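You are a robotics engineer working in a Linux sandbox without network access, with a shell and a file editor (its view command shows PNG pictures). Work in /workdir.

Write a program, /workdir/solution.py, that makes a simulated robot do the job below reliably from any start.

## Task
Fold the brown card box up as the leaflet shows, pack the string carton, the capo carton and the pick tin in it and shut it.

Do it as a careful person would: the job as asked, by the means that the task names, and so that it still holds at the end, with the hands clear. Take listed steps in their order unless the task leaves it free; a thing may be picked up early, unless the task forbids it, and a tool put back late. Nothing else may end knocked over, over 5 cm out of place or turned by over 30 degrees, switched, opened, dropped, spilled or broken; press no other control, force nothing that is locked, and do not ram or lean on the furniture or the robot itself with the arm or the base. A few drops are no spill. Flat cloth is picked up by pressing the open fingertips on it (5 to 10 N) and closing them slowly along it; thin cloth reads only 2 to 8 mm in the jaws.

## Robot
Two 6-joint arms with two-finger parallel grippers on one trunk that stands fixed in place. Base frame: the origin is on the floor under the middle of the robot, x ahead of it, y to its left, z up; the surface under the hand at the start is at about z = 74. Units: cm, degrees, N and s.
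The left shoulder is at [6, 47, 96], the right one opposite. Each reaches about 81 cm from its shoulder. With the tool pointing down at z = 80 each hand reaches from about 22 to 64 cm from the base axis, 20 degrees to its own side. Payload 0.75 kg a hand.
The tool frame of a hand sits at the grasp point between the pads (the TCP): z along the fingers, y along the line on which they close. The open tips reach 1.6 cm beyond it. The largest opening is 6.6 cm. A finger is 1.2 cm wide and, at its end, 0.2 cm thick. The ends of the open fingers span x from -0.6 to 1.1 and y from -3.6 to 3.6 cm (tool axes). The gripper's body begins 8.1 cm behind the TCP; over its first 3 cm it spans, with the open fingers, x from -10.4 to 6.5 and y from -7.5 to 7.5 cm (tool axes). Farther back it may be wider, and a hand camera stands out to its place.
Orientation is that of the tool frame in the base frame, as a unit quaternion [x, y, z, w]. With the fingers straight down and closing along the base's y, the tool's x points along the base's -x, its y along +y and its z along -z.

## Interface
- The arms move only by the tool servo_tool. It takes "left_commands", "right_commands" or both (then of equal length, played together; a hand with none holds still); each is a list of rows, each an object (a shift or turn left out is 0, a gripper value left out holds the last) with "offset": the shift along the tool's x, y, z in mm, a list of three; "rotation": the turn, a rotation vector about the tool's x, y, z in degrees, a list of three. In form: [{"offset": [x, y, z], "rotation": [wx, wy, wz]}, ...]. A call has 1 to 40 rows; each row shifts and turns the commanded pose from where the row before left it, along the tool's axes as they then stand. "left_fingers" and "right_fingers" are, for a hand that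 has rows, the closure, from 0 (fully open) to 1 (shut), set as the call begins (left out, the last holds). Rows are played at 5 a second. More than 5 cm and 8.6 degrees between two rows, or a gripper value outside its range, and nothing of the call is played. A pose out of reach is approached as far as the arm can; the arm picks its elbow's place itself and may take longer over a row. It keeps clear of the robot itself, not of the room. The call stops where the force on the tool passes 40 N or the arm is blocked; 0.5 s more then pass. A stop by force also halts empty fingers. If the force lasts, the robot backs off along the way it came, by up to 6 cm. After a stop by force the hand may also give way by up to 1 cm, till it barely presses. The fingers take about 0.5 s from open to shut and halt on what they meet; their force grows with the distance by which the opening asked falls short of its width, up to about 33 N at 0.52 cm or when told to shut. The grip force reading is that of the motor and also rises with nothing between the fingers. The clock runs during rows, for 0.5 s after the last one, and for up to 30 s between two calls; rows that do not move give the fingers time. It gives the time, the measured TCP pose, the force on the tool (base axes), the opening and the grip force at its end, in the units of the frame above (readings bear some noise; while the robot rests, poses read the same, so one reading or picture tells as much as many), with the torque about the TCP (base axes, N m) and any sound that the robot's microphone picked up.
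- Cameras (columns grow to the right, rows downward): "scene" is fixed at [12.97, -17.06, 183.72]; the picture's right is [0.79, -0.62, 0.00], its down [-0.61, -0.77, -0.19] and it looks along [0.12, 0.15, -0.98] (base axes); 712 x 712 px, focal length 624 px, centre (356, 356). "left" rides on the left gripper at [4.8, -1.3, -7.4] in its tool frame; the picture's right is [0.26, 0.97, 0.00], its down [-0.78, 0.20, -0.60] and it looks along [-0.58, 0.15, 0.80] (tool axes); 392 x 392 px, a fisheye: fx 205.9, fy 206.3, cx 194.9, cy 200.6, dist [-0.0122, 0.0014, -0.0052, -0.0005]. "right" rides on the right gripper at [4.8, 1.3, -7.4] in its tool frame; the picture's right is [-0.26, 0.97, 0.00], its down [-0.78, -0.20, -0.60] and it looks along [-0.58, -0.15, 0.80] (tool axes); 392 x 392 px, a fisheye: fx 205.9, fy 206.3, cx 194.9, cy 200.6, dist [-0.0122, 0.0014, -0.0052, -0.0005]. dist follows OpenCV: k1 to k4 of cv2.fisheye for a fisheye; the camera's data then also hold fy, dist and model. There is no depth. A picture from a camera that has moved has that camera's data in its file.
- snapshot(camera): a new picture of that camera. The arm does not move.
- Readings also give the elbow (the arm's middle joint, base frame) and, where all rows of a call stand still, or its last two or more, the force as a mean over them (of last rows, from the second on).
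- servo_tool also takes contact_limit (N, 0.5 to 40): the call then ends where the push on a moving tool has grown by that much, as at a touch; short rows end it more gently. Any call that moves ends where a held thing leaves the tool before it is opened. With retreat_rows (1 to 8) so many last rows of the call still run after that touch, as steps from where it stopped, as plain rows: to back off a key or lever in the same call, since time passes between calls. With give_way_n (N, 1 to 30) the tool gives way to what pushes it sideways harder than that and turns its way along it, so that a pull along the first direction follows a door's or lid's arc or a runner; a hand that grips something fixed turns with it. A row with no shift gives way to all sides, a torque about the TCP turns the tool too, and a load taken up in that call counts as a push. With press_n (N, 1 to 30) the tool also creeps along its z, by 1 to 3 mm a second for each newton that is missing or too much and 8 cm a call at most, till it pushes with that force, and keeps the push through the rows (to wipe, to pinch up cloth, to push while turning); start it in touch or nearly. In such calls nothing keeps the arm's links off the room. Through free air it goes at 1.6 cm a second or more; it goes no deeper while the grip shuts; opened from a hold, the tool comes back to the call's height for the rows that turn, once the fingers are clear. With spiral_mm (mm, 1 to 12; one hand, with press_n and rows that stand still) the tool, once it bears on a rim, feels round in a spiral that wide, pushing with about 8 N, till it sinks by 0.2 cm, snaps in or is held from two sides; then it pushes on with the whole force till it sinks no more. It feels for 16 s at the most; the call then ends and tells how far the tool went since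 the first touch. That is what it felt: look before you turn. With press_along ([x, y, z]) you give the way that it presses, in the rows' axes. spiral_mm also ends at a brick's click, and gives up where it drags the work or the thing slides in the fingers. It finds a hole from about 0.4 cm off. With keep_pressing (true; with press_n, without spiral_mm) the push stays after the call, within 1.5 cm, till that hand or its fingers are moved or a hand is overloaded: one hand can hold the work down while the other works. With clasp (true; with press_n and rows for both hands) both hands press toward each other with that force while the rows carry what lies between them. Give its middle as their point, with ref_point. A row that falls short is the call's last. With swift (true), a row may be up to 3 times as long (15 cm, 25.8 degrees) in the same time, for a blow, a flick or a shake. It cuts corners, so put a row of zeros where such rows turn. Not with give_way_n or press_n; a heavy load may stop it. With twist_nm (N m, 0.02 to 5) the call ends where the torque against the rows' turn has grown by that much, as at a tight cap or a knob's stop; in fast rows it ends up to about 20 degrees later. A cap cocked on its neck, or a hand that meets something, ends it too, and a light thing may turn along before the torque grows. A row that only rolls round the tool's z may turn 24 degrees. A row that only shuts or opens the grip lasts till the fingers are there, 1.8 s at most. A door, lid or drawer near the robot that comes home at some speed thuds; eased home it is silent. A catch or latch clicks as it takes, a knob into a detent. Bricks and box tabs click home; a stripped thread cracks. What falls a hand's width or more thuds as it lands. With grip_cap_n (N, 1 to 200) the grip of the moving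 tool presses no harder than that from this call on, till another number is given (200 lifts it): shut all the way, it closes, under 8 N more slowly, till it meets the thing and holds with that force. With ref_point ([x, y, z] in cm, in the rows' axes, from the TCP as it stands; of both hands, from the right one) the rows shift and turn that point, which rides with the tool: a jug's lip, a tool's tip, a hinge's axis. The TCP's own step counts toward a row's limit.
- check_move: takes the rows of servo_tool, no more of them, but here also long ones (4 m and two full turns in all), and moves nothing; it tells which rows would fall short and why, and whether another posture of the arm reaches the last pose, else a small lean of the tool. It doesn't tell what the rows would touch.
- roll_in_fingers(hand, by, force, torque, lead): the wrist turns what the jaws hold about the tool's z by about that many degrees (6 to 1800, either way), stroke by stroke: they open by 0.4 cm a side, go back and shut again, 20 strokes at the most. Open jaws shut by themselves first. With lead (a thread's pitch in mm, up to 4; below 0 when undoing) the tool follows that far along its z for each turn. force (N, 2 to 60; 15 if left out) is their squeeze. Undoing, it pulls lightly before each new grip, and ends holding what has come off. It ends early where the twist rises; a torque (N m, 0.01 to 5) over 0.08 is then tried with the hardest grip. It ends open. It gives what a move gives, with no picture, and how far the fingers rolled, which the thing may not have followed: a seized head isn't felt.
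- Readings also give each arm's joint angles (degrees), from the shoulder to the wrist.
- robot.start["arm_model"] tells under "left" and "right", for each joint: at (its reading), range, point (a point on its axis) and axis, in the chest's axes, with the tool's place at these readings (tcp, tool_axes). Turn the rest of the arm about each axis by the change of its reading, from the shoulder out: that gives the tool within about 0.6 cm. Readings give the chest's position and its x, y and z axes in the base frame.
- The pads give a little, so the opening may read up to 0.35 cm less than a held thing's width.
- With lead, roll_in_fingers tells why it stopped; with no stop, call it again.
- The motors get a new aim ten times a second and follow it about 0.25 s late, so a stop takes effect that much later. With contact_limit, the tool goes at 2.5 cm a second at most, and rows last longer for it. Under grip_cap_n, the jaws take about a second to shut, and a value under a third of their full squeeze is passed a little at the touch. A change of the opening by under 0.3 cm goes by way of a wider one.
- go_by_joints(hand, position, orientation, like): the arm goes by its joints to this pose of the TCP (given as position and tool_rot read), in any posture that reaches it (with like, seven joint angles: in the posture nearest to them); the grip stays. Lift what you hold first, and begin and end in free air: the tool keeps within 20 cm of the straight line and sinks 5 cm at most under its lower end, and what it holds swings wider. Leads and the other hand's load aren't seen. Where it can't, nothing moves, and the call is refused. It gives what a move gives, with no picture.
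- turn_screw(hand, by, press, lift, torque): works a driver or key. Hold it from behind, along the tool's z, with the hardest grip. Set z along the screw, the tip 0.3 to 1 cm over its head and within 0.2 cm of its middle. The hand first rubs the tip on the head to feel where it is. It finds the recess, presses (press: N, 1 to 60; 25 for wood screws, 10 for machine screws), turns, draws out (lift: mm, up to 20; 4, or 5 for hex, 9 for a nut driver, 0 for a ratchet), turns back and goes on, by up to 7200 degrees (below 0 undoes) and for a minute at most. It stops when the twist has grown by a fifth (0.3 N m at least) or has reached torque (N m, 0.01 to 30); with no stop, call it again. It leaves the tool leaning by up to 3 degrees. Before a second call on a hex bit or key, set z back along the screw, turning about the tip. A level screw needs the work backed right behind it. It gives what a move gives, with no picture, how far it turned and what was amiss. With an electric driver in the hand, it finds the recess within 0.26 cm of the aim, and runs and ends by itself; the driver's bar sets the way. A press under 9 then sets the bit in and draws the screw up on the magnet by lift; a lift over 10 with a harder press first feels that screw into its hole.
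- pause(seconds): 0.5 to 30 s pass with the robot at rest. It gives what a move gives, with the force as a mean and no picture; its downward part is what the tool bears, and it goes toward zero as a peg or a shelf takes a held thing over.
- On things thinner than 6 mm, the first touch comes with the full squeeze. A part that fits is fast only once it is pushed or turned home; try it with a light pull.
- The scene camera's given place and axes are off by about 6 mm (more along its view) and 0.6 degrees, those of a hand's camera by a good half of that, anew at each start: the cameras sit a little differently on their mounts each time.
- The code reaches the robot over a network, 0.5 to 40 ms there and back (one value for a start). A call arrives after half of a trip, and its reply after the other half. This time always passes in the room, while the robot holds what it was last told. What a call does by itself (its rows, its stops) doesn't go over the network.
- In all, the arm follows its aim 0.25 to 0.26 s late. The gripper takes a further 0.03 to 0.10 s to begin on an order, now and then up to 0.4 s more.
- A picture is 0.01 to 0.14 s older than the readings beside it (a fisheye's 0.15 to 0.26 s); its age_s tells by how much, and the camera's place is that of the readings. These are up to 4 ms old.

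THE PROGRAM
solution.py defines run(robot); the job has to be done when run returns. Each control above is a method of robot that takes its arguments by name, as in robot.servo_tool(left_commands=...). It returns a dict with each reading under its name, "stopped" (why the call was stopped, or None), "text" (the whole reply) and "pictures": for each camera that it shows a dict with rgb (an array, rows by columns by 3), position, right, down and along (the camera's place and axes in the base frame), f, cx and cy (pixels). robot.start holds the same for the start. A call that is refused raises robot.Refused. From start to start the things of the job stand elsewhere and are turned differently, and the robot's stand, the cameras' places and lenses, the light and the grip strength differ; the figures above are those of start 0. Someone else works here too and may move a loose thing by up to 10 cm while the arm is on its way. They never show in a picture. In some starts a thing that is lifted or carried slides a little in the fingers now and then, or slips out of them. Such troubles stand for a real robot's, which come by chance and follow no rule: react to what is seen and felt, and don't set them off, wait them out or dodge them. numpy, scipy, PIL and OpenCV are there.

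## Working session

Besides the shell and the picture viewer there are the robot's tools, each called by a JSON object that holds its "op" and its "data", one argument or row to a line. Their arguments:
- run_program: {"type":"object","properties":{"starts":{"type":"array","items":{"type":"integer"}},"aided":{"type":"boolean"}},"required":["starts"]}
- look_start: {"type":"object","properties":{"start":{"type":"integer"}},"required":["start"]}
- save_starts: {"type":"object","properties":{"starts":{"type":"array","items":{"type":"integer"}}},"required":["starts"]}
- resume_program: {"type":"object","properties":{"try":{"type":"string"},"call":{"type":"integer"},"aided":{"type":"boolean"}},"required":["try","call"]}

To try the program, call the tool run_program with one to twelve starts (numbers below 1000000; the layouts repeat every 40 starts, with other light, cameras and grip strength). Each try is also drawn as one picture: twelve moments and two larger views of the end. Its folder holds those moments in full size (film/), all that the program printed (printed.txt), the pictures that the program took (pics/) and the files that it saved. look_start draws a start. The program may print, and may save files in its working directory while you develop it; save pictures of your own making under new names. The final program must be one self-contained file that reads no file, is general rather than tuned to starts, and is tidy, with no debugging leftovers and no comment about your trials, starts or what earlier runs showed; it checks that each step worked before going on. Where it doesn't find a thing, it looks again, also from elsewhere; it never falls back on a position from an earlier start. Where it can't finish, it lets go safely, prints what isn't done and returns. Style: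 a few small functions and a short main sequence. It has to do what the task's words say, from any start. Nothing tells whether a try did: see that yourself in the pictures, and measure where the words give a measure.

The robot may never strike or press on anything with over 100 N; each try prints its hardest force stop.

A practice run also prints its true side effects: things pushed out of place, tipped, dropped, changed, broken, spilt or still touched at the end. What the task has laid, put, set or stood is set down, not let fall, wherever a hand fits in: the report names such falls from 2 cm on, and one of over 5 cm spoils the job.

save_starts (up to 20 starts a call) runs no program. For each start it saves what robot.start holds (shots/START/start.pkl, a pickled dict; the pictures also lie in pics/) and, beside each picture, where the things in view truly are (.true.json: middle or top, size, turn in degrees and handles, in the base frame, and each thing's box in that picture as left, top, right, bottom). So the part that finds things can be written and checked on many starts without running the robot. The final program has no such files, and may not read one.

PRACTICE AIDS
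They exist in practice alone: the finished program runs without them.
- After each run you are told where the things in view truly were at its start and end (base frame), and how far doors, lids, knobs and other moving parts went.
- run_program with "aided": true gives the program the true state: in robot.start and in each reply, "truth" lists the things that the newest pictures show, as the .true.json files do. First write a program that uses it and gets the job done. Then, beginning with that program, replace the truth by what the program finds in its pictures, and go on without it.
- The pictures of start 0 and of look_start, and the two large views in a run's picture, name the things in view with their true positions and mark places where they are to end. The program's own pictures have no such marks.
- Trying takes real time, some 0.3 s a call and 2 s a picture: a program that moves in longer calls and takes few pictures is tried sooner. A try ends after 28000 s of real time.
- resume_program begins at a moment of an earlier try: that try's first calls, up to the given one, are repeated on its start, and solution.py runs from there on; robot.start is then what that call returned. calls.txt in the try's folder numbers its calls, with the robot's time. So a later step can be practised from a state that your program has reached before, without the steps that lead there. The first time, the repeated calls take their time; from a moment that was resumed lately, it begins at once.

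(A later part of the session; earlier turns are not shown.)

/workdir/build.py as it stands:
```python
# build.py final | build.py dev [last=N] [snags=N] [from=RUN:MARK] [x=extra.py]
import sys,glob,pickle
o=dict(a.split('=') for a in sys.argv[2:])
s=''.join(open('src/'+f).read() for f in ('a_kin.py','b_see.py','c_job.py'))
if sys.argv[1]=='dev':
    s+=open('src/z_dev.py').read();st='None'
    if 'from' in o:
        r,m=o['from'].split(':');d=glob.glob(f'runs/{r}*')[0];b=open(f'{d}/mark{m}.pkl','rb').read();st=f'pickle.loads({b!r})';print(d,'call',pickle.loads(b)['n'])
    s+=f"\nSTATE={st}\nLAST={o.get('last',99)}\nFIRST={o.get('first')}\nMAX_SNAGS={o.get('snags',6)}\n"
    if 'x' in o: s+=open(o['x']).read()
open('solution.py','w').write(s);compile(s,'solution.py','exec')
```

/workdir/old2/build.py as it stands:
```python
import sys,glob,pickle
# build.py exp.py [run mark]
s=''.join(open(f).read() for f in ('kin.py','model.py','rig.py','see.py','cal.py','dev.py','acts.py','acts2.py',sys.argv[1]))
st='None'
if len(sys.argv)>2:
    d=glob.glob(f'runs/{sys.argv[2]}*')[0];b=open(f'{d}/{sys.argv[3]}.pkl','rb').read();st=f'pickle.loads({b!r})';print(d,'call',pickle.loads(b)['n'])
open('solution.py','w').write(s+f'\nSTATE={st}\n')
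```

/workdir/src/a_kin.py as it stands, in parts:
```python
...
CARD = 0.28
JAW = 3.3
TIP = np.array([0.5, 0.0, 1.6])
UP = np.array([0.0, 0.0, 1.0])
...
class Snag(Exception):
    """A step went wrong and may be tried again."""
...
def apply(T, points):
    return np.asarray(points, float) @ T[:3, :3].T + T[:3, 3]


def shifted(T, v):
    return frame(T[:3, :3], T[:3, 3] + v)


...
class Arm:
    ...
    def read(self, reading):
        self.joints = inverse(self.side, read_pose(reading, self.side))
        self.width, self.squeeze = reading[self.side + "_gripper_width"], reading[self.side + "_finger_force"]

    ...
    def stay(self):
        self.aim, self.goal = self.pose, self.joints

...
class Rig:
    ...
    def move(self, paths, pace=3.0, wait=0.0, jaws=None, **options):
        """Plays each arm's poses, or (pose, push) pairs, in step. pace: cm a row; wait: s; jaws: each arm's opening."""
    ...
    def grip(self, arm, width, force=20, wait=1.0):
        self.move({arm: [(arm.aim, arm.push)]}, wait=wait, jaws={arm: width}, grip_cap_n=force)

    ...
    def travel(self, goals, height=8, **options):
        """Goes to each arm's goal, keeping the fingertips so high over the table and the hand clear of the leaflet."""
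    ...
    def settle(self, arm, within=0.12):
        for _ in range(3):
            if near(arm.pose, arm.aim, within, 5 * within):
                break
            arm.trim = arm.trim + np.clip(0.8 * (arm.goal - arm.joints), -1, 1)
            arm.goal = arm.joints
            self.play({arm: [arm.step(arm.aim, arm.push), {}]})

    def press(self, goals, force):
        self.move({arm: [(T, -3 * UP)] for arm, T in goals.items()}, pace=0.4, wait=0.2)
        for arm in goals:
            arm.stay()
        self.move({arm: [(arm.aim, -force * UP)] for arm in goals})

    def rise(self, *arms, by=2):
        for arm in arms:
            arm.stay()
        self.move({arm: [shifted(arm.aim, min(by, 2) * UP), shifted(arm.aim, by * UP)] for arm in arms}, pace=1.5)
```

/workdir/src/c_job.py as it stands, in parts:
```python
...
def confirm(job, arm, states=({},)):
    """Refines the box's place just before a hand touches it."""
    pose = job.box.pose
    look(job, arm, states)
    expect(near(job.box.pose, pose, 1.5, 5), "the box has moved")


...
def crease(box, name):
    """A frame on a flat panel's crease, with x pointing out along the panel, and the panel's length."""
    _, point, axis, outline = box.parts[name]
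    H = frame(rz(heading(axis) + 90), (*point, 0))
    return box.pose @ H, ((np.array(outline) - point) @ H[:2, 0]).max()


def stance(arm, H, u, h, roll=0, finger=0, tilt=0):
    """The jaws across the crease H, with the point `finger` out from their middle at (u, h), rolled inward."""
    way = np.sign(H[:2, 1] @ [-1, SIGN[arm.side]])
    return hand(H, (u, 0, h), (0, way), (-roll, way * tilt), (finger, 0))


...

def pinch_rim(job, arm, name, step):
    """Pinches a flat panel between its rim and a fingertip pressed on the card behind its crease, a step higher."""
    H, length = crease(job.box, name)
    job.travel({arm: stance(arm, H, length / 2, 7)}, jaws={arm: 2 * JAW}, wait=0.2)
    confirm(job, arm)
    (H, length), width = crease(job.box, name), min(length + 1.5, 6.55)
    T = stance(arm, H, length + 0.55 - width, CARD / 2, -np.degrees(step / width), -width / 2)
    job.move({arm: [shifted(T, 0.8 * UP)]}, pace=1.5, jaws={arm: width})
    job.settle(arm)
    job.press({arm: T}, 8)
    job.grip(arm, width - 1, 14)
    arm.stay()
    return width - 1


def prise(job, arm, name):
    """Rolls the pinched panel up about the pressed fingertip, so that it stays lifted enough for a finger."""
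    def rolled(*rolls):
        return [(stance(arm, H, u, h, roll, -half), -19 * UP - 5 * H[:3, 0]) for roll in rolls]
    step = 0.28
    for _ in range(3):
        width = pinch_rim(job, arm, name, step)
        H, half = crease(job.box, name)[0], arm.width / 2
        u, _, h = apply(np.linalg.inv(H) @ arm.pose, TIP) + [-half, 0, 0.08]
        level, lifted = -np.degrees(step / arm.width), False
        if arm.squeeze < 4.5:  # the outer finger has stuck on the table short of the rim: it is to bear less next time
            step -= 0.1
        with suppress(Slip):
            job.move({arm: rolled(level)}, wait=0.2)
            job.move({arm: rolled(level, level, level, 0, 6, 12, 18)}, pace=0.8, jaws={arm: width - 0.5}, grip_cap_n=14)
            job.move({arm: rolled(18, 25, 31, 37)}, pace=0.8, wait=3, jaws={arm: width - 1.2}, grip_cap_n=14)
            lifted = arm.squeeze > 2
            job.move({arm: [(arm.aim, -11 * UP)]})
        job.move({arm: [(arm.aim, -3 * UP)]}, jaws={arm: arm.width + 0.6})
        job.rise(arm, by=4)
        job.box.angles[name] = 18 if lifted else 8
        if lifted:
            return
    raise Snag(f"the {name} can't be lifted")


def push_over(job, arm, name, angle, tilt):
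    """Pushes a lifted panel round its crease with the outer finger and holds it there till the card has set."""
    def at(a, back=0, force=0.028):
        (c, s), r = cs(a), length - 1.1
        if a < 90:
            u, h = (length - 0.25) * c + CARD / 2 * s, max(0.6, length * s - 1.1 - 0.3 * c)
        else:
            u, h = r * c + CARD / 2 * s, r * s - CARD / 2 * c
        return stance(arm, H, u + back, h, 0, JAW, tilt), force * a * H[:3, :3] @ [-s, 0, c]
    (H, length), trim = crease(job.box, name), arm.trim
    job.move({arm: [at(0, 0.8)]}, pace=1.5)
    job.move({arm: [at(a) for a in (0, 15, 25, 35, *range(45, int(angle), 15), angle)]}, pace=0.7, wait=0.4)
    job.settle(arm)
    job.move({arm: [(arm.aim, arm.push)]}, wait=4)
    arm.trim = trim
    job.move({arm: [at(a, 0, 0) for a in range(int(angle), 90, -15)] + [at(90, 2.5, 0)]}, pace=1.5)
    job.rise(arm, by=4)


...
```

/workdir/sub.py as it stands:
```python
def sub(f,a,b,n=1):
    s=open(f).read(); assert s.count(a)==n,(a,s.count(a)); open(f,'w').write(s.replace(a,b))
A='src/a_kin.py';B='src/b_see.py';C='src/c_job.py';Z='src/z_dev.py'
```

```bash
cd /workdir && cp -r src old2/src_085 && python3 - <<'E'
from sub import *
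s=open(C).read()
a=s.index('def pinch_rim'); b=s.index('def push_over')
new='''def pinch_rim(job, arm, name, step):
    """Pinches a flat panel between its rim and a fingertip pressed on the card behind its crease, a step higher."""
    H, length = crease(job.box, name)
    width = min(length + 1.5, 6.55)
    T = stance(arm, H, length + 0.55 - width, CARD / 2, -np.degrees(step / width), -width / 2)
    job.move({arm: [shifted(T, 0.8 * UP)]}, pace=1.5, jaws={arm: width})
    job.settle(arm)
    job.press({arm: T}, 8)
    job.grip(arm, width - 1, 14)
    arm.stay()
    return width - 1


def roll_up(job, arm, name, width, step):
    """Rolls the pinched panel up about the pressed fingertip and lets go; tells whether the pinch held to the end."""
    def rolled(*rolls):
        return [(stance(arm, H, u, h, roll, -half), -19 * UP - 5 * H[:3, 0]) for roll in rolls]
    H, half = crease(job.box, name)[0], arm.width / 2
    u, _, h = apply(np.linalg.inv(H) @ arm.pose, TIP) + [-half, 0, 0.08]
    level, pinched = -np.degrees(step / arm.width), False
    with suppress(Slip):
        job.move({arm: rolled(level)}, wait=0.2)
        job.move({arm: rolled(level, level, level, 0, 6, 12, 18)}, pace=0.8, jaws={arm: width - 0.5}, grip_cap_n=14)
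        job.move({arm: rolled(18, 25, 31, 37)}, pace=0.8, wait=3, jaws={arm: width - 1.2}, grip_cap_n=14)
        pinched = arm.squeeze > 2
        job.move({arm: [(arm.aim, -11 * UP)]})
    job.move({arm: [(arm.aim, -3 * UP)]}, jaws={arm: arm.width + 0.6})
    job.rise(arm, by=4)
    return pinched


def prise(job, arm, name):
    """Pinches a flat panel up till it is felt or seen to stay lifted enough for a finger."""
    box, step = job.box, 0.28
    for _ in range(4):
        H, length = crease(box, name)
        job.travel({arm: stance(arm, H, length / 2, 7)}, jaws={arm: 2 * JAW}, wait=0.2)
        confirm(job, arm, [{name: a} for a in range(0, 60, 3)] if box.angles[name] else [{}])
        if box.angles[name] > 17:
            return
        width = pinch_rim(job, arm, name, step)
        stuck_short_of_rim = arm.squeeze < 4.5
        box.angles[name] = 18 if roll_up(job, arm, name, width, step) else 8
        if box.angles[name] > 17:
            return
        if stuck_short_of_rim:
            step = max(0.08, step - 0.1)
    raise Snag(f"the {name} can't be lifted")


'''
open(C,'w').write(s[:a]+new+s[b:])
E
cat > x_meas.py <<'E'
_prise = prise
def prise(job, arm, name):
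    _prise(job, arm, name)
    keep = dict(job.box.angles)
    H, length = crease(job.box, name)
    job.travel({arm: stance(arm, H, length / 2, 7)}, jaws={arm: 2 * JAW}, wait=0.2)
    confirm(job, arm, [{name: a} for a in range(0, 60, 3)])
    job.box.angles = keep
E
python3 build.py dev last=9 snags=8 x=x_meas.py && cat t30.py
```

```text
import re,glob,sys,numpy as np
num=r'(-?\d+\.?\d*(?:e-?\d+)?)'
def parse(l):
    m=re.match(r'(\d+) (\w+):\d+ ([LR])\[([^\]]*)\]\[([^\]]*)\] e\[([^\]]*)\] F\[([^\]]*)\] w([\d.]+)/(\d+)',l)
    if not m: return None
    return dict(n=int(m[1]),f=m[2],arm=m[3],a=np.array(m[4].split(),float),b=np.array(m[5].split(),float),e=np.array(m[6].split(),float),F=np.array(m[7].split(),float),w=float(m[8]),s=int(m[9]))
RIM={'far side':(0,-1,9.65,5.3),'near side':(0,1,9.65,5.3),'far wing':(0,-1,9.2,4.55),'near wing':(0,1,9.2,4.55),'flap':(1,1,30.26,4.44)}
rows=[]
for d in sorted(glob.glob('runs/07*')+glob.glob('runs/08*')):
    try: L=open(d+'/log.txt').read().split('\n')
    except: continue
    name=None;P=[]
    for l in L:
        if l.startswith('--- '):
            name=next((k for k in RIM if k in l),None)
        p=parse(l)
        if p and name: p['name']=name;P.append(p)
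    for i,p in enumerate(P):
        if p['f']=='prise' and P[i-1]['f']=='pinch_rim' and i+2<len(P) and P[i+2]['f']=='prise':
            ax,sg,c,ln=RIM[p['name']]
            def oi(q):
                u=sorted([(sg*q['a'][ax]-c,q['a'][2]),(sg*q['b'][ax]-c,q['b'][2])])
                return u[1][0]-ln,u[0][0],u[1][1],u[0][1]
            pr,cl,lv,r1,r2=P[i-2],P[i-1],p,P[i+1],P[i+2]
            rows.append((d[5:],p['name'],p['arm'],r2['s']>2,oi(pr),oi(cl),oi(lv),oi(r1),cl['w'],cl['s'],lv['w'],lv['s'],r1['w'],r1['s'],r2['w'],r2['s']))
import pickle;pickle.dump(rows,open('v/prise.pkl','wb'))
print(len(rows),np.mean([r[3] for r in rows]))
for k in RIM:
    for a in 'LR':
        R=[r for r in rows if r[1]==k and r[2]==a]
        if R: print(k,a,len(R),round(np.mean([r[3] for r in R]),2))
def table(label,f,bins):
    x=np.array([f(r) for r in rows]);ok=np.array([r[3] for r in rows])
    print(label,' '.join(f'[{lo},{hi}):{ok[(x>=lo)&(x<hi)].sum()}/{((x>=lo)&(x<hi)).sum()}' for lo,hi in zip(bins,bins[1:])))
table('outer at press',lambda r:r[4][0],[-1,.3,.4,.5,.6,.7,.8,2])
table('outer closed',lambda r:r[5][0],[-1,-.2,-.1,0,.1,.2,.3,.4,.5,2])
table('outer level',lambda r:r[6][0],[-1,-.2,-.1,0,.1,.2,.3,.4,.5,2])
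table('outer moved',lambda r:r[4][0]-r[5][0],[-1,.1,.2,.3,.4,.5,.6,.7,2])
table('inner level',lambda r:r[6][1],[-2,-.8,-.6,-.5,-.4,-.3,-.2,-.1,0,2])
table('inner r1',lambda r:r[7][1],[-2,-.8,-.6,-.4,-.2,0,.2,.4,2])
table('squeeze cl',lambda r:r[9],[0,1,2,3,4,6,8,12,40])
table('squeeze r1',lambda r:r[13],[0,1,2,3,4,6,8,12,40])
print('--- caught (squeeze after first roll >0)')
def table2(label,f,bins,sel=lambda r:True):
    R=[r for r in rows if sel(r)]
    x=np.array([f(r) for r in R]);ok=np.array([r[13]>0 for r in R])
    print(label,' '.join(f'[{lo},{hi}):{ok[(x>=lo)&(x<hi)].sum()}/{((x>=lo)&(x<hi)).sum()}' for lo,hi in zip(bins,bins[1:])))
table2('outer at press',lambda r:r[4][0],[-1,.3,.4,.5,.6,.7,.8,2])
table2('outer level',lambda r:r[6][0],[-1,-.2,-.1,0,.1,.2,.3,.4,.5,2])
table2('squeeze cl',lambda r:r[9],[0,1,2,3,4,6,8,12,40])
table2('squeeze lv',lambda r:r[11],[0,1,2,3,4,6,8,12,40])
table2('height diff',lambda r:r[6][3]-r[6][2],[0,.15,.2,.25,.3,.35,.4,1])
from collections import Counter
print(Counter((r[0],r[1],r[2]) for r in rows if r[13]==0))
for r in rows:
    if r[13]==0 and not r[0].startswith('082_start25'): print(r[0],r[1],r[2],*[np.round(q,2) for q in r[4:8]],r[8:])
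```

```bash
cd /workdir && grep "SNAG\|STUDY\|UNFIN\|DONE 1[0-9]" runs/085_start20/brief.txt | cut -c1-220; sed -n 175,282p src/b_see.py
```

```text
  SNAG 477 Slip('dev drop') ['pack:1656']
491 STUDY string carton True 92 tilt 45 37 [ 0.02 -0.7   0.2 ] -1 at [-5.85  4.2   3.86]
503 STUDY string carton True 91 tilt 0 0 [ 0.35 -0.59 -0.22] -1 at [-4.18  5.92  0.73]
DONE 10 pack string carton call 503 t1050 real996
  SNAG 518 Slip('dev drop') ['pack:1656']
532 STUDY capo carton True 86 tilt 90 90 [-0.06 -0.55 -0.27] -1 at [ 6.79 22.01  1.89]
549 STUDY capo carton True 101 tilt 0 180 [-0.06 -0.49 -0.22] -1 at [ 3.92 21.54  0.73]
  SNAG 583 Snag('something is in the way of the capo carton') ['pack:1645', 'pack:1068', 'put:1001']
596 STUDY capo carton True 91 tilt 0 180 [-0.02 -0.53 -0.22] -1 at [ 0.29 18.94  0.73]
  SNAG 611 Snag('something is in the way of the capo carton') ['pack:1645', 'pack:1068', 'put:1001']
624 STUDY capo carton True 92 tilt 0 180 [ 0.03 -0.55 -0.22] -1 at [ 0.33 19.02  0.73]
  SNAG 640 Snag('something is in the way of the capo carton') ['pack:1645', 'pack:1068', 'put:1001']
653 STUDY capo carton True 90 tilt 0 180 [ 0.01 -0.58 -0.22] -1 at [ 0.63 19.34  0.73]
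  SNAG 670 Snag('something is in the way of the capo carton') ['pack:1645', 'pack:1068', 'put:1001']
683 STUDY capo carton True 94 tilt 0 180 [ 0.07 -0.58 -0.22] -1 at [ 0.5  19.22  0.73]
  SNAG 699 Snag('something is in the way of the capo carton') ['pack:1645', 'pack:1068', 'put:1001']
712 STUDY capo carton True 93 tilt 0 180 [-0.01 -0.57 -0.22] -1 at [ 0.35 19.15  0.73]
  SNAG 727 Snag('something is in the way of the capo carton') ['pack:1645', 'pack:1068', 'put:1001']
740 STUDY capo carton True 92 tilt 0 180 [ 0.   -0.57 -0.22] -1 at [ 0.49 19.34  0.73]
  SNAG 759 Snag('something is in the way of the capo carton') ['pack:1645', 'pack:1068', 'put:1001']
UNFINISHED something is in the way of the capo carton
def blank_panels():
    """The flat blank: x across it, toward the robot once it is placed, and y toward the lid."""
    panels = {"base": (None, (0, 0), (1, 0), mirrored([(9.65, -8.65), (9.65, 8.65)])),
              "front": ("base", (-5, -8.65), (-1, 0), mirrored([(9.78, -13.97), (9.78, -8.65)])),
              "top": ("front", (0, -13.97), (-1, 0), mirrored([(9.38, -14.62), (9.38, -13.97)])),
              "inner": ("top", (-5, -14.62), (-1, 0), mirrored([(9.1, -19.87), (9.38, -14.62)])),
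              "back": ("base", (0, 8.65), (1, 0), mirrored([(9.78, 8.65), (9.78, 13.96)])),
              "lid": ("back", (0, 13.96), (1, 0), mirrored([(9.2, 13.96), (9.2, 30.26)])),
              "flap": ("lid", (0, 30.26), (1, 0), mirrored([(8.8, 30.26), (7.6, 34.75)]))}
    side = [(9.65, -8.31), (15, -8.31), (15, 8.31), (9.65, 8.31)]
    ear = [(10.02, 8.31), (14.82, 8.31), (14.82, 12.35), (13.85, 14.3), (10.02, 14.3)]
    wing = [(9.2, 14.6), (10.8, 15.3), (12.05, 16.55), (13.05, 18.1), (13.78, 19.7), (13.78, 27.8), (9.2, 29.65)]
    for s, where in ((1, "near"), (-1, "far")):
        panels[f"{where} side"] = ("base", (9.65 * s, -5.5), (0, -s), [(x * s, y) for x, y in side])
        panels[f"{where} wing"] = ("lid", (9.2 * s, 25.5), (0, -s), [(x * s, y) for x, y in wing])
        for e, end in ((-1, "front"), (1, "back")):
            panels[f"{where} {end} ear"] = (f"{where} side", (9.65 * s, 8.31 * e), (e, 0), [(x * s, y * e) for x, y in ear])
    return panels


def brown(r, g, b):
    return 1.25 * r - b


def vivid(r, g, b):
    """High where a colour is bright or strong, but not the card's."""
    top, low = np.maximum(np.maximum(r, g), b), np.minimum(np.minimum(r, g), b)
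    return 100 * np.log(np.maximum(2 * top - low - 4 * np.maximum(0, np.minimum(r, g) - b), 0) + 30)


def purple(r, g, b):
    return (b > np.minimum(1.3 * g + 10, g + 35)) & (r > np.minimum(1.08 * g, g + 8))


def green(r, g, b):
    return (g > np.minimum(1.25 * r + 8, r + 35)) & (g > 0.95 * b)


def red(r, g, b):
    return (r > np.minimum(1.5 * g + 15, g + 40)) & (np.abs(g - b) < 0.3 * (r - g) + 3)


POSTURES = [(0, 0), (90, 0), (0, 24), (0, 34), (0, 45), (0, 58)]  # roll and tilt: flat, on edge, leaning


class Item(Thing):
    """A thing to pack, gripped across its own y. spot: its x in the box, and its y toward the arm that brings it."""
    blur = 2.0

    def __init__(self, name, colour, outline, spot):
        super().__init__({name: (None, (0, 0), (1, 0), outline)}, 1.75, vivid)
        self.name, self.colour, self.spot, self.handled = name, colour, spot, False
        self.length, self.width = np.ptp(outline, axis=0)
        self.round = self.length - self.width < 0.5

    @property
    def place(self):
        return self.pose[:3, 3]

    @property
    def flat(self):
        return self.pose[2, 2] > 0.99

    @property
    def on_edge(self):
        return self.pose[2, 2] < 0.01

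    @property
    def top(self):
        return self.place + UP * (self.width / 2 if self.on_edge else self.half / self.pose[2, 2])

    def patches(self, picture, cell=0.5):
        """Places on the table that show the thing's colour, the strongest first."""
        table = grid(np.arange(18, 78, cell), np.arange(-68, 68, cell), TABLE + self.half)
        share = picture.sample(self.colour, table) * picture.shows(table)
        blob = cv2.GaussianBlur(share, (0, 0), 1.5 / cell) - cv2.GaussianBlur(share, (0, 0), 4 / cell)
        peaks = (blob == cv2.dilate(blob, np.ones((15, 15)))) & (blob > 0.02)
        return table[peaks][np.argsort(-blob[peaks])]

    def locate(self, picture, *expected):
        """Looks for the thing's shape where its colour shows, and then where it is expected."""
        known = self.pose
        for place in (*self.patches(picture)[:4], *expected):
            self.pose = frame(origin=place)
            search(self, picture, 5.1, [0] if self.round else range(0, 180, 6), cell=0.3)
            if fit_thing(self, [picture]) > 0.6 * len(self.rim) and np.linalg.norm(self.place - place) < self.length / 2 + 1.2:
                return True
        self.pose = known
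        return False

    def study(self, pictures):
        """Tries every posture near the thing's place against several pictures."""
        place, found = self.place, []
        for (roll, tilt), picture in product(POSTURES[:2] if self.round else POSTURES, pictures):
            R = turn([roll, tilt, 0])
            self.pose = frame(R, (*place[:2], TABLE + np.abs(R[2]) @ [self.length / 2, self.width / 2, self.half]))
            for radius in (5.1, 1.5):
                search(self, picture, radius, range(0, 360 if tilt else 180, 8), cell=0.3)
            fit_thing(self, pictures)
            found.append((support(self, pictures) * (1.15 if self.flat else 1), self.pose))
        score, self.pose = max(found, key=lambda match: match[0])
        return score > 0.35 * len(self.rim)


def goods():
    return [Item("string carton", purple, mirrored([(4.78, -2.53), (4.78, 2.53)]), (3.5, 2.3)),
            Item("capo carton", green, mirrored([(4.28, -2.03), (4.28, 2.03)]), (-3.7, 2.7)),
            Item("pick tin", red, [2.63 * np.array(cs(a)) for a in range(0, 360, 15)], (-2.4, 4.8))]
```

{"op": "run_program", "data": {
  "starts": [3,11,16,25,14,7],
  "aided": true
}}

```text
start 3: the program ran to its end; ended at 823 s after 428 calls; force stops 0; side effects: none; picture: runs/086_start3/film.png
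truly, at the start (base frame, cm): brown card box middle [43.8, 5.5, 74.1], turned 160.0 degrees; string carton middle [37.6, -41.6, 74.8], turned -175.0 degrees; brown card box inside top [43.8, 5.3, 74.3], turned 160.0 degrees; capo carton middle [56.2, -35.4, 74.8], turned -117.0 degrees; pick tin middle [35.1, 37.0, 74.8], turned 98.0 degrees; brown card box right side middle [32.3, 9.8, 74.1], turned to 0.0 degrees (shut 90.0, open 0.0); brown card box right back ear middle [28.4, -0.7, 74.1], turned to 0.0 degrees (shut 90.0, open 0.0); brown card box right front ear middle [36.2, 20.3, 74.1], turned to -0.0 degrees (shut 90.0, open 0.0); brown card box lid middle [36.1, -15.2, 74.1], turned to 0.0 degrees (shut 90.0, open 0.0); brown card box lid flap middle [32.5, -24.9, 74.1], turned to 0.0 degrees (shut 90.0, open 0.0); brown card box back wall middle [39.9, -5.1, 74.1], turned to -0.0 degrees (shut 90.0, open 0.0); brown card box left lid wing middle [46.5, -19.5, 74.1], turned to 0.0 degrees (shut 90.0, open 0.0); brown card box front wall middle [47.8, 16.1, 74.1], turned to -0.0 degrees (shut 90.0, open 0.0); brown card box right lid wing middle [25.4, -11.6, 74.1], turned to 0.0 degrees (shut 90.0, open 0.0); brown card box wall top middle [48.8, 18.9, 74.1], turned to -0.0 degrees (shut 90.0, open 0.0); brown card box left back ear middle [51.4, -9.3, 74.1], turned to 0.0 degrees (shut 90.0, open 0.0)
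truly, at the end (base frame, cm): brown card box middle [38.1, 0.5, 74.2], turned -172.0 degrees; string carton middle [37.6, -41.6, 74.8], turned -175.0 degrees; brown card box inside top [38.1, 0.4, 74.3], turned -172.0 degrees; capo carton middle [56.2, -35.4, 74.8], turned -117.0 degrees; pick tin middle [35.1, 37.0, 74.8], turned 98.0 degrees; brown card box lid flap middle [42.2, -30.4, 76.1], turned to 64.0 degrees (shut 90.0, open 0.0); brown card box lid middle [41.0, -21.4, 74.1], turned to 0.0 degrees (shut 90.0, open 0.0); brown card box left lid wing middle [50.0, -20.6, 76.2], turned to 96.0 degrees (shut 90.0, open 0.0); brown card box right lid wing middle [32.1, -23.0, 76.2], turned to 93.2 degrees (shut 90.0, open 0.0); brown card box back wall middle [39.6, -10.7, 74.2], turned to -0.0 degrees (shut 90.0, open 0.0); brown card box left back ear middle [45.9, -6.9, 76.9], turned to 88.9 degrees (shut 90.0, open 0.0); brown card box right back ear middle [32.5, -8.7, 76.9], turned to 89.1 degrees (shut 90.0, open 0.0); brown card box wall top middle [37.0, 8.8, 79.5], turned to 79.3 degrees (shut 90.0, open 0.0); brown card box left side middle [47.7, 1.8, 76.8], turned to 88.7 degrees (shut 90.0, open 0.0); brown card box right side middle [28.5, -0.8, 76.8], turned to 88.7 degrees (shut 90.0, open 0.0); brown card box front wall middle [36.9, 9.1, 76.8], turned to 89.6 degrees (shut 90.0, open 0.0)
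truly, parts that move: brown card box right side turns from 90 (shut) to 0 (open) degrees: 0 at the start, 0 to 153 on the way, 88.7 at the end; brown card box right back ear turns from 90 (shut) to 0 (open) degrees: 0 at the start, -52.2 to 155.6 on the way, 89.1 at the end; brown card box right front ear turns from 90 (shut) to 0 (open) degrees: -0 at the start, -52.3 to 151.9 on the way, 89.6 at the end; brown card box lid turns from 90 (shut) to 0 (open) degrees: 0 at the start, -0.2 to 2.1 on the way, 0 at the end; brown card box lid flap turns from 90 (shut) to 0 (open) degrees: 0 at the start, 0 to 112.5 on the way, 64 at the end; brown card box back wall turns from 90 (shut) to 0 (open) degrees: -0 at the start, -2.2 to 0.2 on the way, -0 at the end; brown card box left lid wing turns from 90 (shut) to 0 (open) degrees: 0 at the start, 0 to 162.3 on the way, 96 at the end; brown card box front wall turns from 90 (shut) to 0 (open) degrees: -0 at the start, -0.7 to 91.2 on the way, 89.6 at the end

start 11: the program ran to its end; ended at 999 s after 536 calls; force stops 1, the hardest at 40 N; side effects: none; picture: runs/086_start11/film.png
truly, at the start (base frame, cm): brown card box middle [42.5, 4.8, 74.1], turned 179.0 degrees; string carton middle [41.0, -37.5, 74.8], turned -4.0 degrees; brown card box inside top [42.5, 4.6, 74.3], turned 179.0 degrees; capo carton middle [52.6, -52.4, 74.8], turned -153.0 degrees; pick tin middle [36.6, 37.0, 74.8], turned 78.0 degrees; brown card box right side middle [30.2, 5.0, 74.1], turned to 0.0 degrees (shut 90.0, open 0.0); brown card box right front ear middle [30.4, 16.3, 74.1], turned to -0.0 degrees (shut 90.0, open 0.0); brown card box front wall middle [42.7, 16.1, 74.1], turned to -0.0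 degrees (shut 90.0, open 0.0); brown card box wall top middle [42.8, 19.1, 74.1], turned to -0.0 degrees (shut 90.0, open 0.0); brown card box inner wall middle [42.8, 22.0, 74.1], turned to -0.0 degrees (shut 90.0, open 0.0); brown card box right back ear middle [30.0, -6.2, 74.1], turned to 0.0 degrees (shut 90.0, open 0.0); brown card box back wall middle [42.3, -6.5, 74.1], turned to -0.0 degrees (shut 90.0, open 0.0); brown card box right lid wing middle [30.8, -17.5, 74.1], turned to 0.0 degrees (shut 90.0, open 0.0); brown card box left side middle [54.8, 4.6, 74.1], turned to 0.0 degrees (shut 90.0, open 0.0); brown card box left front ear middle [55.0, 15.8, 74.1], turned to -0.0 degrees (shut 90.0, open 0.0); brown card box lid middle [42.1, -17.3, 74.1], turned to 0.0 degrees (shut 90.0, open 0.0)
truly, at the end (base frame, cm): brown card box middle [37.8, 1.0, 74.1], turned -173.0 degrees; string carton middle [40.0, -41.7, 74.8], turned -1.0 degrees; brown card box inside top [37.8, 0.9, 74.3], turned -173.0 degrees; capo carton middle [52.6, -52.4, 74.8], turned -153.0 degrees; pick tin middle [36.6, 37.0, 74.8], turned 78.0 degrees; brown card box lid flap middle [41.4, -30.0, 76.2], turned to 65.0 degrees (shut 90.0, open 0.0); brown card box lid middle [40.3, -21.0, 74.1], turned to -0.0 degrees (shut 90.0, open 0.0); brown card box left lid wing middle [49.3, -20.3, 76.2], turned to 95.5 degrees (shut 90.0, open 0.0); brown card box right lid wing middle [31.3, -22.3, 76.2], turned to 92.4 degrees (shut 90.0, open 0.0); brown card box back wall middle [39.1, -10.2, 74.1], turned to 0.0 degrees (shut 90.0, open 0.0); brown card box left back ear middle [45.5, -6.5, 76.9], turned to 88.4 degrees (shut 90.0, open 0.0); brown card box right back ear middle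 [32.0, -8.0, 76.9], turned to 90.2 degrees (shut 90.0, open 0.0); brown card box wall top middle [36.8, 9.3, 79.5], turned to 79.6 degrees (shut 90.0, open 0.0); brown card box front wall middle [36.8, 9.6, 76.8], turned to 89.6 degrees (shut 90.0, open 0.0); brown card box inner wall middle [36.9, 8.9, 77.0], turned to 99.5 degrees (shut 90.0, open 0.0); brown card box left side middle [47.4, 2.1, 76.8], turned to 88.7 degrees (shut 90.0, open 0.0)
truly, parts that move: brown card box right side turns from 90 (shut) to 0 (open) degrees: 0 at the start, 0 to 153.8 on the way, 88.7 at the end; brown card box right front ear turns from 90 (shut) to 0 (open) degrees: -0 at the start, -55.1 to 152.4 on the way, 89.6 at the end; brown card box front wall turns from 90 (shut) to 0 (open) degrees: -0 at the start, -0.3 to 90.8 on the way, 89.6 at the end; brown card box wall top turns from 90 (shut) to 0 (open) degrees: -0 at the start, -0.9 to 81.5 on the way, 79.6 at the end; brown card box inner wall turns from 90 (shut) to 0 (open) degrees: -0 at the start, -0.3 to 125.3 on the way, 99.5 at the end; brown card box right back ear turns from 90 (shut) to 0 (open) degrees: 0 at the start, -55.1 to 155.8 on the way, 90.2 at the end; brown card box back wall turns from 90 (shut) to 0 (open) degrees: -0 at the start, -1.8 to 0.7 on the way, 0 at the end; brown card box right lid wing turns from 90 (shut) to 0 (open) degrees: 0 at the start, 0 to 158.8 on the way, 92.4 at the end

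start 16: the program ran to its end; ended at 1134 s after 588 calls; force stops 0; side effects: none; picture: runs/086_start16/film.png
truly, at the start (base frame, cm): brown card box middle [45.0, 5.3, 74.1], turned 168.0 degrees; string carton middle [37.2, -41.7, 74.8], turned 23.0 degrees; brown card box inside top [45.0, 5.1, 74.3], turned 168.0 degrees; capo carton middle [51.8, -40.0, 74.8], turned 154.0 degrees; pick tin middle [48.0, 35.5, 74.8], turned -82.0 degrees; brown card box lid middle [40.5, -16.3, 74.1], turned to 0.0 degrees (shut 90.0, open 0.0); brown card box lid flap middle [38.3, -26.5, 74.1], turned to 0.0 degrees (shut 90.0, open 0.0); brown card box right lid wing middle [29.4, -14.4, 74.1], turned to 0.0 degrees (shut 90.0, open 0.0); brown card box right side middle [32.9, 7.8, 74.1], turned to 0.0 degrees (shut 90.0, open 0.0); brown card box right front ear middle [35.2, 18.8, 74.1], turned to -0.0 degrees (shut 90.0, open 0.0); brown card box left lid wing middle [51.4, -19.0, 74.1], turned to 0.0 degrees (shut 90.0, open 0.0); brown card box back wall middle [42.7, -5.8, 74.1], turned to -0.0 degrees (shut 90.0, open 0.0); brown card box front wall middle [47.3, 16.4, 74.1], turned to -0.0 degrees (shut 90.0, open 0.0); brown card box right back ear middle [30.6, -3.2, 74.1], turned to 0.0 degrees (shut 90.0, open 0.0); brown card box wall top middle [47.9, 19.3, 74.1], turned to -0.0 degrees (shut 90.0, open 0.0); brown card box inner wall middle [48.5, 22.2, 74.1], turned to -0.0 degrees (shut 90.0, open 0.0)
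truly, at the end (base frame, cm): brown card box middle [37.6, 0.7, 74.2], turned -174.0 degrees; string carton middle [37.2, -41.7, 74.8], turned 23.0 degrees; brown card box inside top [37.6, 0.5, 74.3], turned -174.0 degrees; capo carton middle [51.8, -40.0, 74.8], turned 154.0 degrees; pick tin middle [49.0, 43.9, 74.8], turned -82.0 degrees; brown card box lid flap middle [40.9, -30.3, 76.1], turned to 64.4 degrees (shut 90.0, open 0.0); brown card box lid middle [40.0, -21.3, 74.1], turned to 0.0 degrees (shut 90.0, open 0.0); brown card box left lid wing middle [49.0, -20.7, 76.2], turned to 94.0 degrees (shut 90.0, open 0.0); brown card box right lid wing middle [31.0, -22.6, 76.2], turned to 94.3 degrees (shut 90.0, open 0.0); brown card box back wall middle [38.8, -10.6, 74.2], turned to -0.0 degrees (shut 90.0, open 0.0); brown card box left back ear middle [45.2, -6.9, 76.9], turned to 89.4 degrees (shut 90.0, open 0.0); brown card box right back ear middle [31.7, -8.3, 76.9], turned to 89.3 degrees (shut 90.0, open 0.0); brown card box wall top middle [36.7, 9.0, 79.5], turned to 78.3 degrees (shut 90.0, open 0.0); brown card box left side middle [47.2, 1.7, 76.8], turned to 88.6 degrees (shut 90.0, open 0.0); brown card box front wall middle [36.7, 9.3, 76.8], turned to 89.6 degrees (shut 90.0, open 0.0); brown card box right side middle [27.9, -0.3, 76.8], turned to 88.6 degrees (shut 90.0, open 0.0)
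truly, parts that move: brown card box lid turns from 90 (shut) to 0 (open) degrees: 0 at the start, -0.3 to 2.4 on the way, 0 at the end; brown card box lid flap turns from 90 (shut) to 0 (open) degrees: 0 at the start, 0 to 113.2 on the way, 64.4 at the end; brown card box right lid wing turns from 90 (shut) to 0 (open) degrees: 0 at the start, 0 to 161.9 on the way, 94.3 at the end; brown card box right side turns from 90 (shut) to 0 (open) degrees: 0 at the start, 0 to 147.5 on the way, 88.6 at the end; brown card box right front ear turns from 90 (shut) to 0 (open) degrees: -0 at the start, -29.8 to 150.6 on the way, 89.6 at the end; brown card box left lid wing turns from 90 (shut) to 0 (open) degrees: 0 at the start, 0 to 161.8 on the way, 94 at the end; brown card box back wall turns from 90 (shut) to 0 (open) degrees: -0 at the start, -1.5 to 0.3 on the way, -0 at the end; brown card box front wall turns from 90 (shut) to 0 (open) degrees: -0 at the start, -0.3 to 90.8 on the way, 89.6 at the end

start 25: the program ran to its end; ended at 925 s after 477 calls; force stops 0; side effects: none; picture: runs/086_start25/film.png
truly, at the start (base frame, cm): brown card box middle [33.7, 2.7, 74.1], turned -3.0 degrees; string carton middle [33.0, -28.5, 74.8], turned -39.0 degrees; brown card box inside top [33.7, 2.8, 74.3], turned -3.0 degrees; capo carton middle [52.5, -23.6, 74.8], turned -113.0 degrees; pick tin middle [29.6, 43.8, 74.8], turned 123.0 degrees; brown card box wall top middle [32.9, -11.6, 74.1], turned to -0.0 degrees (shut 90.0, open 0.0); brown card box inner wall middle [32.7, -14.6, 74.1], turned to -0.0 degrees (shut 90.0, open 0.0); brown card box front wall middle [33.0, -8.6, 74.1], turned to -0.0 degrees (shut 90.0, open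 0.0); brown card box back wall middle [34.4, 14.0, 74.1], turned to -0.0 degrees (shut 90.0, open 0.0); brown card box right front ear middle [45.3, -9.3, 74.1], turned to -0.0 degrees (shut 90.0, open 0.0); brown card box left front ear middle [20.8, -7.9, 74.1], turned to -0.0 degrees (shut 90.0, open 0.0); brown card box left back ear middle [22.1, 14.6, 74.1], turned to 0.0 degrees (shut 90.0, open 0.0); brown card box lid middle [35.0, 24.8, 74.1], turned to 0.0 degrees (shut 90.0, open 0.0); brown card box right back ear middle [46.6, 13.2, 74.1], turned to 0.0 degrees (shut 90.0, open 0.0); brown card box left side middle [21.4, 3.4, 74.1], turned to 0.0 degrees (shut 90.0, open 0.0); brown card box right side middle [46.0, 1.9, 74.1], turned to 0.0 degrees (shut 90.0, open 0.0)
truly, at the end (base frame, cm): brown card box middle [37.8, -0.3, 74.2], turned -5.0 degrees; string carton middle [33.0, -28.5, 74.8], turned -39.0 degrees; brown card box inside top [37.8, -0.1, 74.3], turned -5.0 degrees; capo carton middle [55.0, -43.4, 74.8], turned -89.0 degrees; pick tin middle [29.6, 43.8, 74.8], turned 123.0 degrees; brown card box lid flap middle [40.3, 30.8, 76.2], turned to 65.5 degrees (shut 90.0, open 0.0); brown card box lid middle [39.6, 21.8, 74.1], turned to 0.0 degrees (shut 90.0, open 0.0); brown card box right lid wing middle [48.6, 21.4, 76.2], turned to 95.6 degrees (shut 90.0, open 0.0); brown card box left lid wing middle [30.6, 22.8, 76.2], turned to 94.2 degrees (shut 90.0, open 0.0); brown card box back wall middle [38.7, 11.0, 74.2], turned to -0.0 degrees (shut 90.0, open 0.0); brown card box right back ear middle [45.3, 7.5, 76.9], turned to 89.3 degrees (shut 90.0, open 0.0); brown card box left back ear middle [31.7, 8.6, 76.9], turned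 to 89.4 degrees (shut 90.0, open 0.0); brown card box wall top middle [37.2, -8.6, 79.5], turned to 78.8 degrees (shut 90.0, open 0.0); brown card box front wall middle [37.1, -8.9, 76.8], turned to 89.6 degrees (shut 90.0, open 0.0); brown card box right side middle [47.5, -1.1, 76.8], turned to 88.7 degrees (shut 90.0, open 0.0); brown card box inner wall middle [37.2, -8.2, 77.0], turned to 100.3 degrees (shut 90.0, open 0.0)
truly, parts that move: brown card box wall top turns from 90 (shut) to 0 (open) degrees: -0 at the start, -0.3 to 80.3 on the way, 78.8 at the end; brown card box inner wall turns from 90 (shut) to 0 (open) degrees: -0 at the start, -0.2 to 125.2 on the way, 100.3 at the end; brown card box front wall turns from 90 (shut) to 0 (open) degrees: -0 at the start, -0.3 to 90.6 on the way, 89.6 at the end; brown card box back wall turns from 90 (shut) to 0 (open) degrees: -0 at the start, -1.8 to 0.2 on the way, -0 at the end; brown card box right front ear turns from 90 (shut) to 0 (open) degrees: -0 at the start, -36.1 to 149.2 on the way, 89.6 at the end; brown card box left front ear turns from 90 (shut) to 0 (open) degrees: -0 at the start, -34.6 to 152.1 on the way, 89.6 at the end; brown card box left back ear turns from 90 (shut) to 0 (open) degrees: 0 at the start, -34.5 to 155.7 on the way, 89.4 at the end; brown card box lid turns from 90 (shut) to 0 (open) degrees: 0 at the start, -0.2 to 2.4 on the way, 0 at the end

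start 14: the program ran to its end; ended at 952 s after 472 calls; force stops 0; side effects: none; picture: runs/086_start14/film.png
truly, at the start (base frame, cm): brown card box middle [35.9, -5.9, 74.1], turned -12.0 degrees; string carton middle [45.7, -42.0, 74.8], turned -5.0 degrees; brown card box inside top [35.9, -5.7, 74.3], turned -12.0 degrees; capo carton middle [44.6, -32.0, 74.8], turned 171.0 degrees; pick tin middle [24.2, 37.5, 74.8], turned 167.0 degrees; brown card box back wall middle [38.3, 5.2, 74.1], turned to -0.0 degrees (shut 90.0, open 0.0); brown card box left back ear middle [26.2, 7.7, 74.1], turned to 0.0 degrees (shut 90.0, open 0.0); brown card box right front ear middle [45.6, -19.4, 74.1], turned to -0.0 degrees (shut 90.0, open 0.0); brown card box left side middle [23.9, -3.3, 74.1], turned to 0.0 degrees (shut 90.0, open 0.0); brown card box lid middle [40.5, 15.8, 74.1], turned to 0.0 degrees (shut 90.0, open 0.0); brown card box inner wall middle [32.3, -22.7, 74.1], turned to -0.0 degrees (shut 90.0, open 0.0); brown card box right back ear middle [50.3, 2.6, 74.1], turned to 0.0 degrees (shut 90.0, open 0.0); brown card box wall top middle [32.9, -19.9, 74.1], turned to -0.0 degrees (shut 90.0, open 0.0); brown card box right side middle [48.0, -8.4, 74.1], turned to 0.0 degrees (shut 90.0, open 0.0); brown card box left lid wing middle [29.5, 18.5, 74.1], turned to 0.0 degrees (shut 90.0, open 0.0); brown card box front wall middle [33.6, -16.9, 74.1], turned to -0.0 degrees (shut 90.0, open 0.0)
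truly, at the end (base frame, cm): brown card box middle [37.9, -0.9, 74.2], turned -6.0 degrees; string carton middle [42.7, -44.2, 74.8], turned -1.0 degrees; brown card box inside top [37.9, -0.8, 74.3], turned -6.0 degrees; capo carton middle [34.6, -33.2, 74.8], turned -1.0 degrees; pick tin middle [24.2, 37.5, 74.8], turned 167.0 degrees; brown card box lid flap middle [41.4, 30.1, 76.1], turned to 64.4 degrees (shut 90.0, open 0.0); brown card box lid middle [40.4, 21.0, 74.1], turned to 0.0 degrees (shut 90.0, open 0.0); brown card box right lid wing middle [49.5, 20.4, 76.2], turned to 92.7 degrees (shut 90.0, open 0.0); brown card box left lid wing middle [31.5, 22.4, 76.2], turned to 95.2 degrees (shut 90.0, open 0.0); brown card box back wall middle [39.2, 10.3, 74.2], turned to -0.0 degrees (shut 90.0, open 0.0); brown card box right back ear middle [45.6, 6.6, 76.9], turned to 89.1 degrees (shut 90.0, open 0.0); brown card box left back ear middle [32.1, 8.2, 76.9], turned to 88.3 degrees (shut 90.0, open 0.0); brown card box wall top middle [37.0, -9.2, 79.5], turned to 79.5 degrees (shut 90.0, open 0.0); brown card box right side middle [47.6, -2.0, 76.8], turned to 88.7 degrees (shut 90.0, open 0.0); brown card box front wall middle [36.9, -9.6, 76.8], turned to 89.6 degrees (shut 90.0, open 0.0); brown card box left side middle [28.3, 0.1, 76.8], turned to 88.7 degrees (shut 90.0, open 0.0)
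truly, parts that move: brown card box back wall turns from 90 (shut) to 0 (open) degrees: -0 at the start, -1.6 to 0.3 on the way, -0 at the end; brown card box left back ear turns from 90 (shut) to 0 (open) degrees: 0 at the start, -44.9 to 154.8 on the way, 88.3 at the end; brown card box right front ear turns from 90 (shut) to 0 (open) degrees: -0 at the start, -28.9 to 151.5 on the way, 89.6 at the end; brown card box left side turns from 90 (shut) to 0 (open) degrees: 0 at the start, 0 to 151 on the way, 88.7 at the end; brown card box lid turns from 90 (shut) to 0 (open) degrees: 0 at the start, -0.4 to 0.3 on the way, 0 at the end; brown card box inner wall turns from 90 (shut) to 0 (open) degrees: -0 at the start, -0 to 125.4 on the way, 99.6 at the end; brown card box right back ear turns from 90 (shut) to 0 (open) degrees: 0 at the start, -28.9 to 153 on the way, 89.1 at the end; brown card box wall top turns from 90 (shut) to 0 (open) degrees: -0 at the start, -0.6 to 81.3 on the way, 79.5 at the end

start 7: the program ran to its end; ended at 961 s after 499 calls; force stops 0; side effects: none; picture: runs/086_start7/film.png
truly, at the start (base frame, cm): brown card box middle [36.5, 3.8, 74.1], turned 170.0 degrees; string carton middle [35.2, -39.5, 74.8], turned 84.0 degrees; brown card box inside top [36.5, 3.7, 74.3], turned 170.0 degrees; capo carton middle [53.0, -31.2, 74.8], turned 44.0 degrees; pick tin middle [37.0, 47.1, 74.8], turned -154.0 degrees; brown card box left lid wing middle [43.7, -20.3, 74.1], turned to 0.0 degrees (shut 90.0, open 0.0); brown card box lid flap middle [30.9, -28.2, 74.1], turned to 0.0 degrees (shut 90.0, open 0.0); brown card box lid middle [32.7, -18.0, 74.1], turned to 0.0 degrees (shut 90.0, open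 0.0); brown card box left back ear middle [46.7, -9.4, 74.1], turned to 0.0 degrees (shut 90.0, open 0.0); brown card box right side middle [24.4, 5.9, 74.1], turned to -0.0 degrees (shut 90.0, open 0.0); brown card box back wall middle [34.6, -7.3, 74.1], turned to -0.0 degrees (shut 90.0, open 0.0); brown card box right front ear middle [26.3, 17.0, 74.1], turned to -0.0 degrees (shut 90.0, open 0.0); brown card box front wall middle [38.5, 15.0, 74.1], turned to -0.0 degrees (shut 90.0, open 0.0); brown card box right back ear middle [22.4, -5.1, 74.1], turned to 0.0 degrees (shut 90.0, open 0.0); brown card box wall top middle [39.0, 17.9, 74.1], turned to -0.0 degrees (shut 90.0, open 0.0); brown card box right lid wing middle [21.5, -16.4, 74.1], turned to 0.0 degrees (shut 90.0, open 0.0)
truly, at the end (base frame, cm): brown card box middle [38.5, 0.9, 74.2], turned -175.0 degrees; string carton middle [35.9, -40.8, 74.8], turned 0.0 degrees; brown card box inside top [38.5, 0.8, 74.3], turned -175.0 degrees; capo carton middle [54.0, -40.5, 74.8], turned 90.0 degrees; pick tin middle [37.0, 47.1, 74.8], turned -154.0 degrees; brown card box lid flap middle [41.4, -30.2, 76.1], turned to 63.9 degrees (shut 90.0, open 0.0); brown card box lid middle [40.6, -21.1, 74.1], turned to 0.0 degrees (shut 90.0, open 0.0); brown card box left lid wing middle [49.7, -20.6, 76.2], turned to 92.4 degrees (shut 90.0, open 0.0); brown card box right lid wing middle [31.6, -22.3, 76.2], turned to 94.4 degrees (shut 90.0, open 0.0); brown card box back wall middle [39.6, -10.3, 74.2], turned to -0.0 degrees (shut 90.0, open 0.0); brown card box left back ear middle [46.0, -6.7, 76.9], turned to 89.2 degrees (shut 90.0, open 0.0); brown card box right back ear middle [32.5, -8.0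, 76.9], turned to 88.9 degrees (shut 90.0, open 0.0); brown card box wall top middle [37.7, 9.2, 79.5], turned to 79.4 degrees (shut 90.0, open 0.0); brown card box front wall middle [37.7, 9.6, 76.8], turned to 89.6 degrees (shut 90.0, open 0.0); brown card box left side middle [48.1, 1.9, 76.8], turned to 88.7 degrees (shut 90.0, open 0.0); brown card box inner wall middle [37.7, 8.9, 77.0], turned to 99.7 degrees (shut 90.0, open 0.0)
truly, parts that move: brown card box left lid wing turns from 90 (shut) to 0 (open) degrees: 0 at the start, 0 to 164.2 on the way, 92.4 at the end; brown card box lid flap turns from 90 (shut) to 0 (open) degrees: 0 at the start, 0 to 113.7 on the way, 63.9 at the end; brown card box lid turns from 90 (shut) to 0 (open) degrees: 0 at the start, -0.6 to 0.4 on the way, 0 at the end; brown card box left back ear turns from 90 (shut) to 0 (open) degrees: 0 at the start, -29.8 to 154.1 on the way, 89.2 at the end; brown card box right side turns from 90 (shut) to 0 (open) degrees: -0 at the start, -0 to 151.3 on the way, 88.7 at the end; brown card box back wall turns from 90 (shut) to 0 (open) degrees: -0 at the start, -1.3 to 0.5 on the way, -0 at the end; brown card box right front ear turns from 90 (shut) to 0 (open) degrees: -0 at the start, -45.8 to 152 on the way, 89.6 at the end; brown card box front wall turns from 90 (shut) to 0 (open) degrees: -0 at the start, -1.8 to 90.8 on the way, 89.6 at the end
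```

```bash
cd /workdir && for d in runs/086*; do echo "== $d"; grep "LOOK prise\|SNAG\|passed its" $d/brief.txt | sed 's/n=.*err\[[^]]*\]//; s/cpu.*//; s/LOOK prise//' | tr '\n' ';' | cut -c1-1200; echo; done
```

```text
== runs/086_start11
104 :1132  fs 3.8/5.0 ;120 :1658  fs 28.2/20.4 ;174 :1132  ns 13.2/12.6 ;  ! 182 stopped in row 6 (left hand): the force on the tool passed its limit at 40 N (the readings are from after the stop); the commanded pose is now the measured one;  SNAG 182 Snag('stopped in row 6 (left hand): the force on the tool passed its limit at 40 N (the readings are from after the stop); the commanded pose is now t ['fold_up:1181', 'prise:1654', 'prise:1137'];298 :1132  inner 2.8/0.2 ;314 :1658  inner 16.1/15.0 ;383 :1132  fw -3.0/0.2 ;396 :1132  fw 0.6/2.8 ;412 :1132  fw 11.2/10.5 ;425 :1658  fw 28.7/22.3 ;482 :1658  nw 19.8/18.0 ;520 :1658  flap 17.4/18.1 ;

== runs/086_start14
109 :1132  fs 10.5/9.7 ;123 :1658  fs 24.4/22.9 ;176 :1132  ns 13.4/13.8 ;190 :1658  ns 27.7/27.9 ;277 :1132  inner -3.9/0.2 ;290 :1658  inner 15.8/15.5 ;357 :1132  fw 7.2/8.3 ;370 :1658  fw 25.6/23.4 ;420 :1658  nw 20.0/18.8 ;456 :1658  flap 20.1/19.1 ;

== runs/086_start16
106 :1132  fs 2.7/4.3 ;120 :1658  fs 24.8/19.6 ;172 :1658  ns 19.3/17.7 ;265 :1132  inner 2.8/0.2 ;278 :1658  inner 9.2/14.4 ;346 :1132  fw -4.5/0.2 ;360 :1132  fw -1.1/0.2 ;373 :1132  fw -0.2/0.1 ;  SNAG 384 Snag("the far wing can't be lifted") ['fold_up:1181', 'prise:1654', 'prise:1142'];408 :1132  fw -5.2/2.9 ;422 :1132  fw 6.3/6.4 ;435 :1132  fw 9.7/7.9 ;451 :1658  fw 24.5/21.8 ;504 :1132  nw 16.6/13.2 ;518 :1658  nw 30.0/28.0 ;558 :1132  flap -0.2/1.4 ;571 :1658  flap 18.9/18.8 ;

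== runs/086_start25
102 :1132  fs 6.3/4.9 ;116 :1658  fs 23.2/20.5 ;167 :1658  ns 17.2/17.9 ;254 :1132  inner -0.6/0.2 ;270 :1658  inner 15.0/14.2 ;342 :1132  fw 3.5/0.3 ;355 :1132  fw 7.2/3.0 ;368 :1658  fw 20.6/17.8 ;422 :1658  nw 19.5/19.3 ;458 :1658  flap 20.8/18.5 ;

== runs/086_start3
92 :1658  fs 20.4/17.0 ;143 :1132  ns 17.8/14.4 ;146 :1658  ns 17.3/14.4 ;234 :1132  inner 0.0/0.2 ;250 :1658  inner 13.1/13.7 ;316 :1658  fw 17.1/18.4 ;370 :1658  nw 22.0/19.2 ;409 :1658  flap 25.4/18.7 ;

== runs/086_start7
115 :1132  fs 1.7/3.4 ;131 :1658  fs 20.7/19.6 ;182 :1658  ns 18.7/17.9 ;276 :1132  inner -0.6/0.2 ;289 :1658  inner 10.4/14.2 ;357 :1132  fw 2.7/4.3 ;373 :1658  fw 24.9/19.0 ;428 :1132  nw 11.9/10.7 ;442 :1658  nw 28.6/26.3 ;480 :1658  flap 17.6/18.5 ;
```

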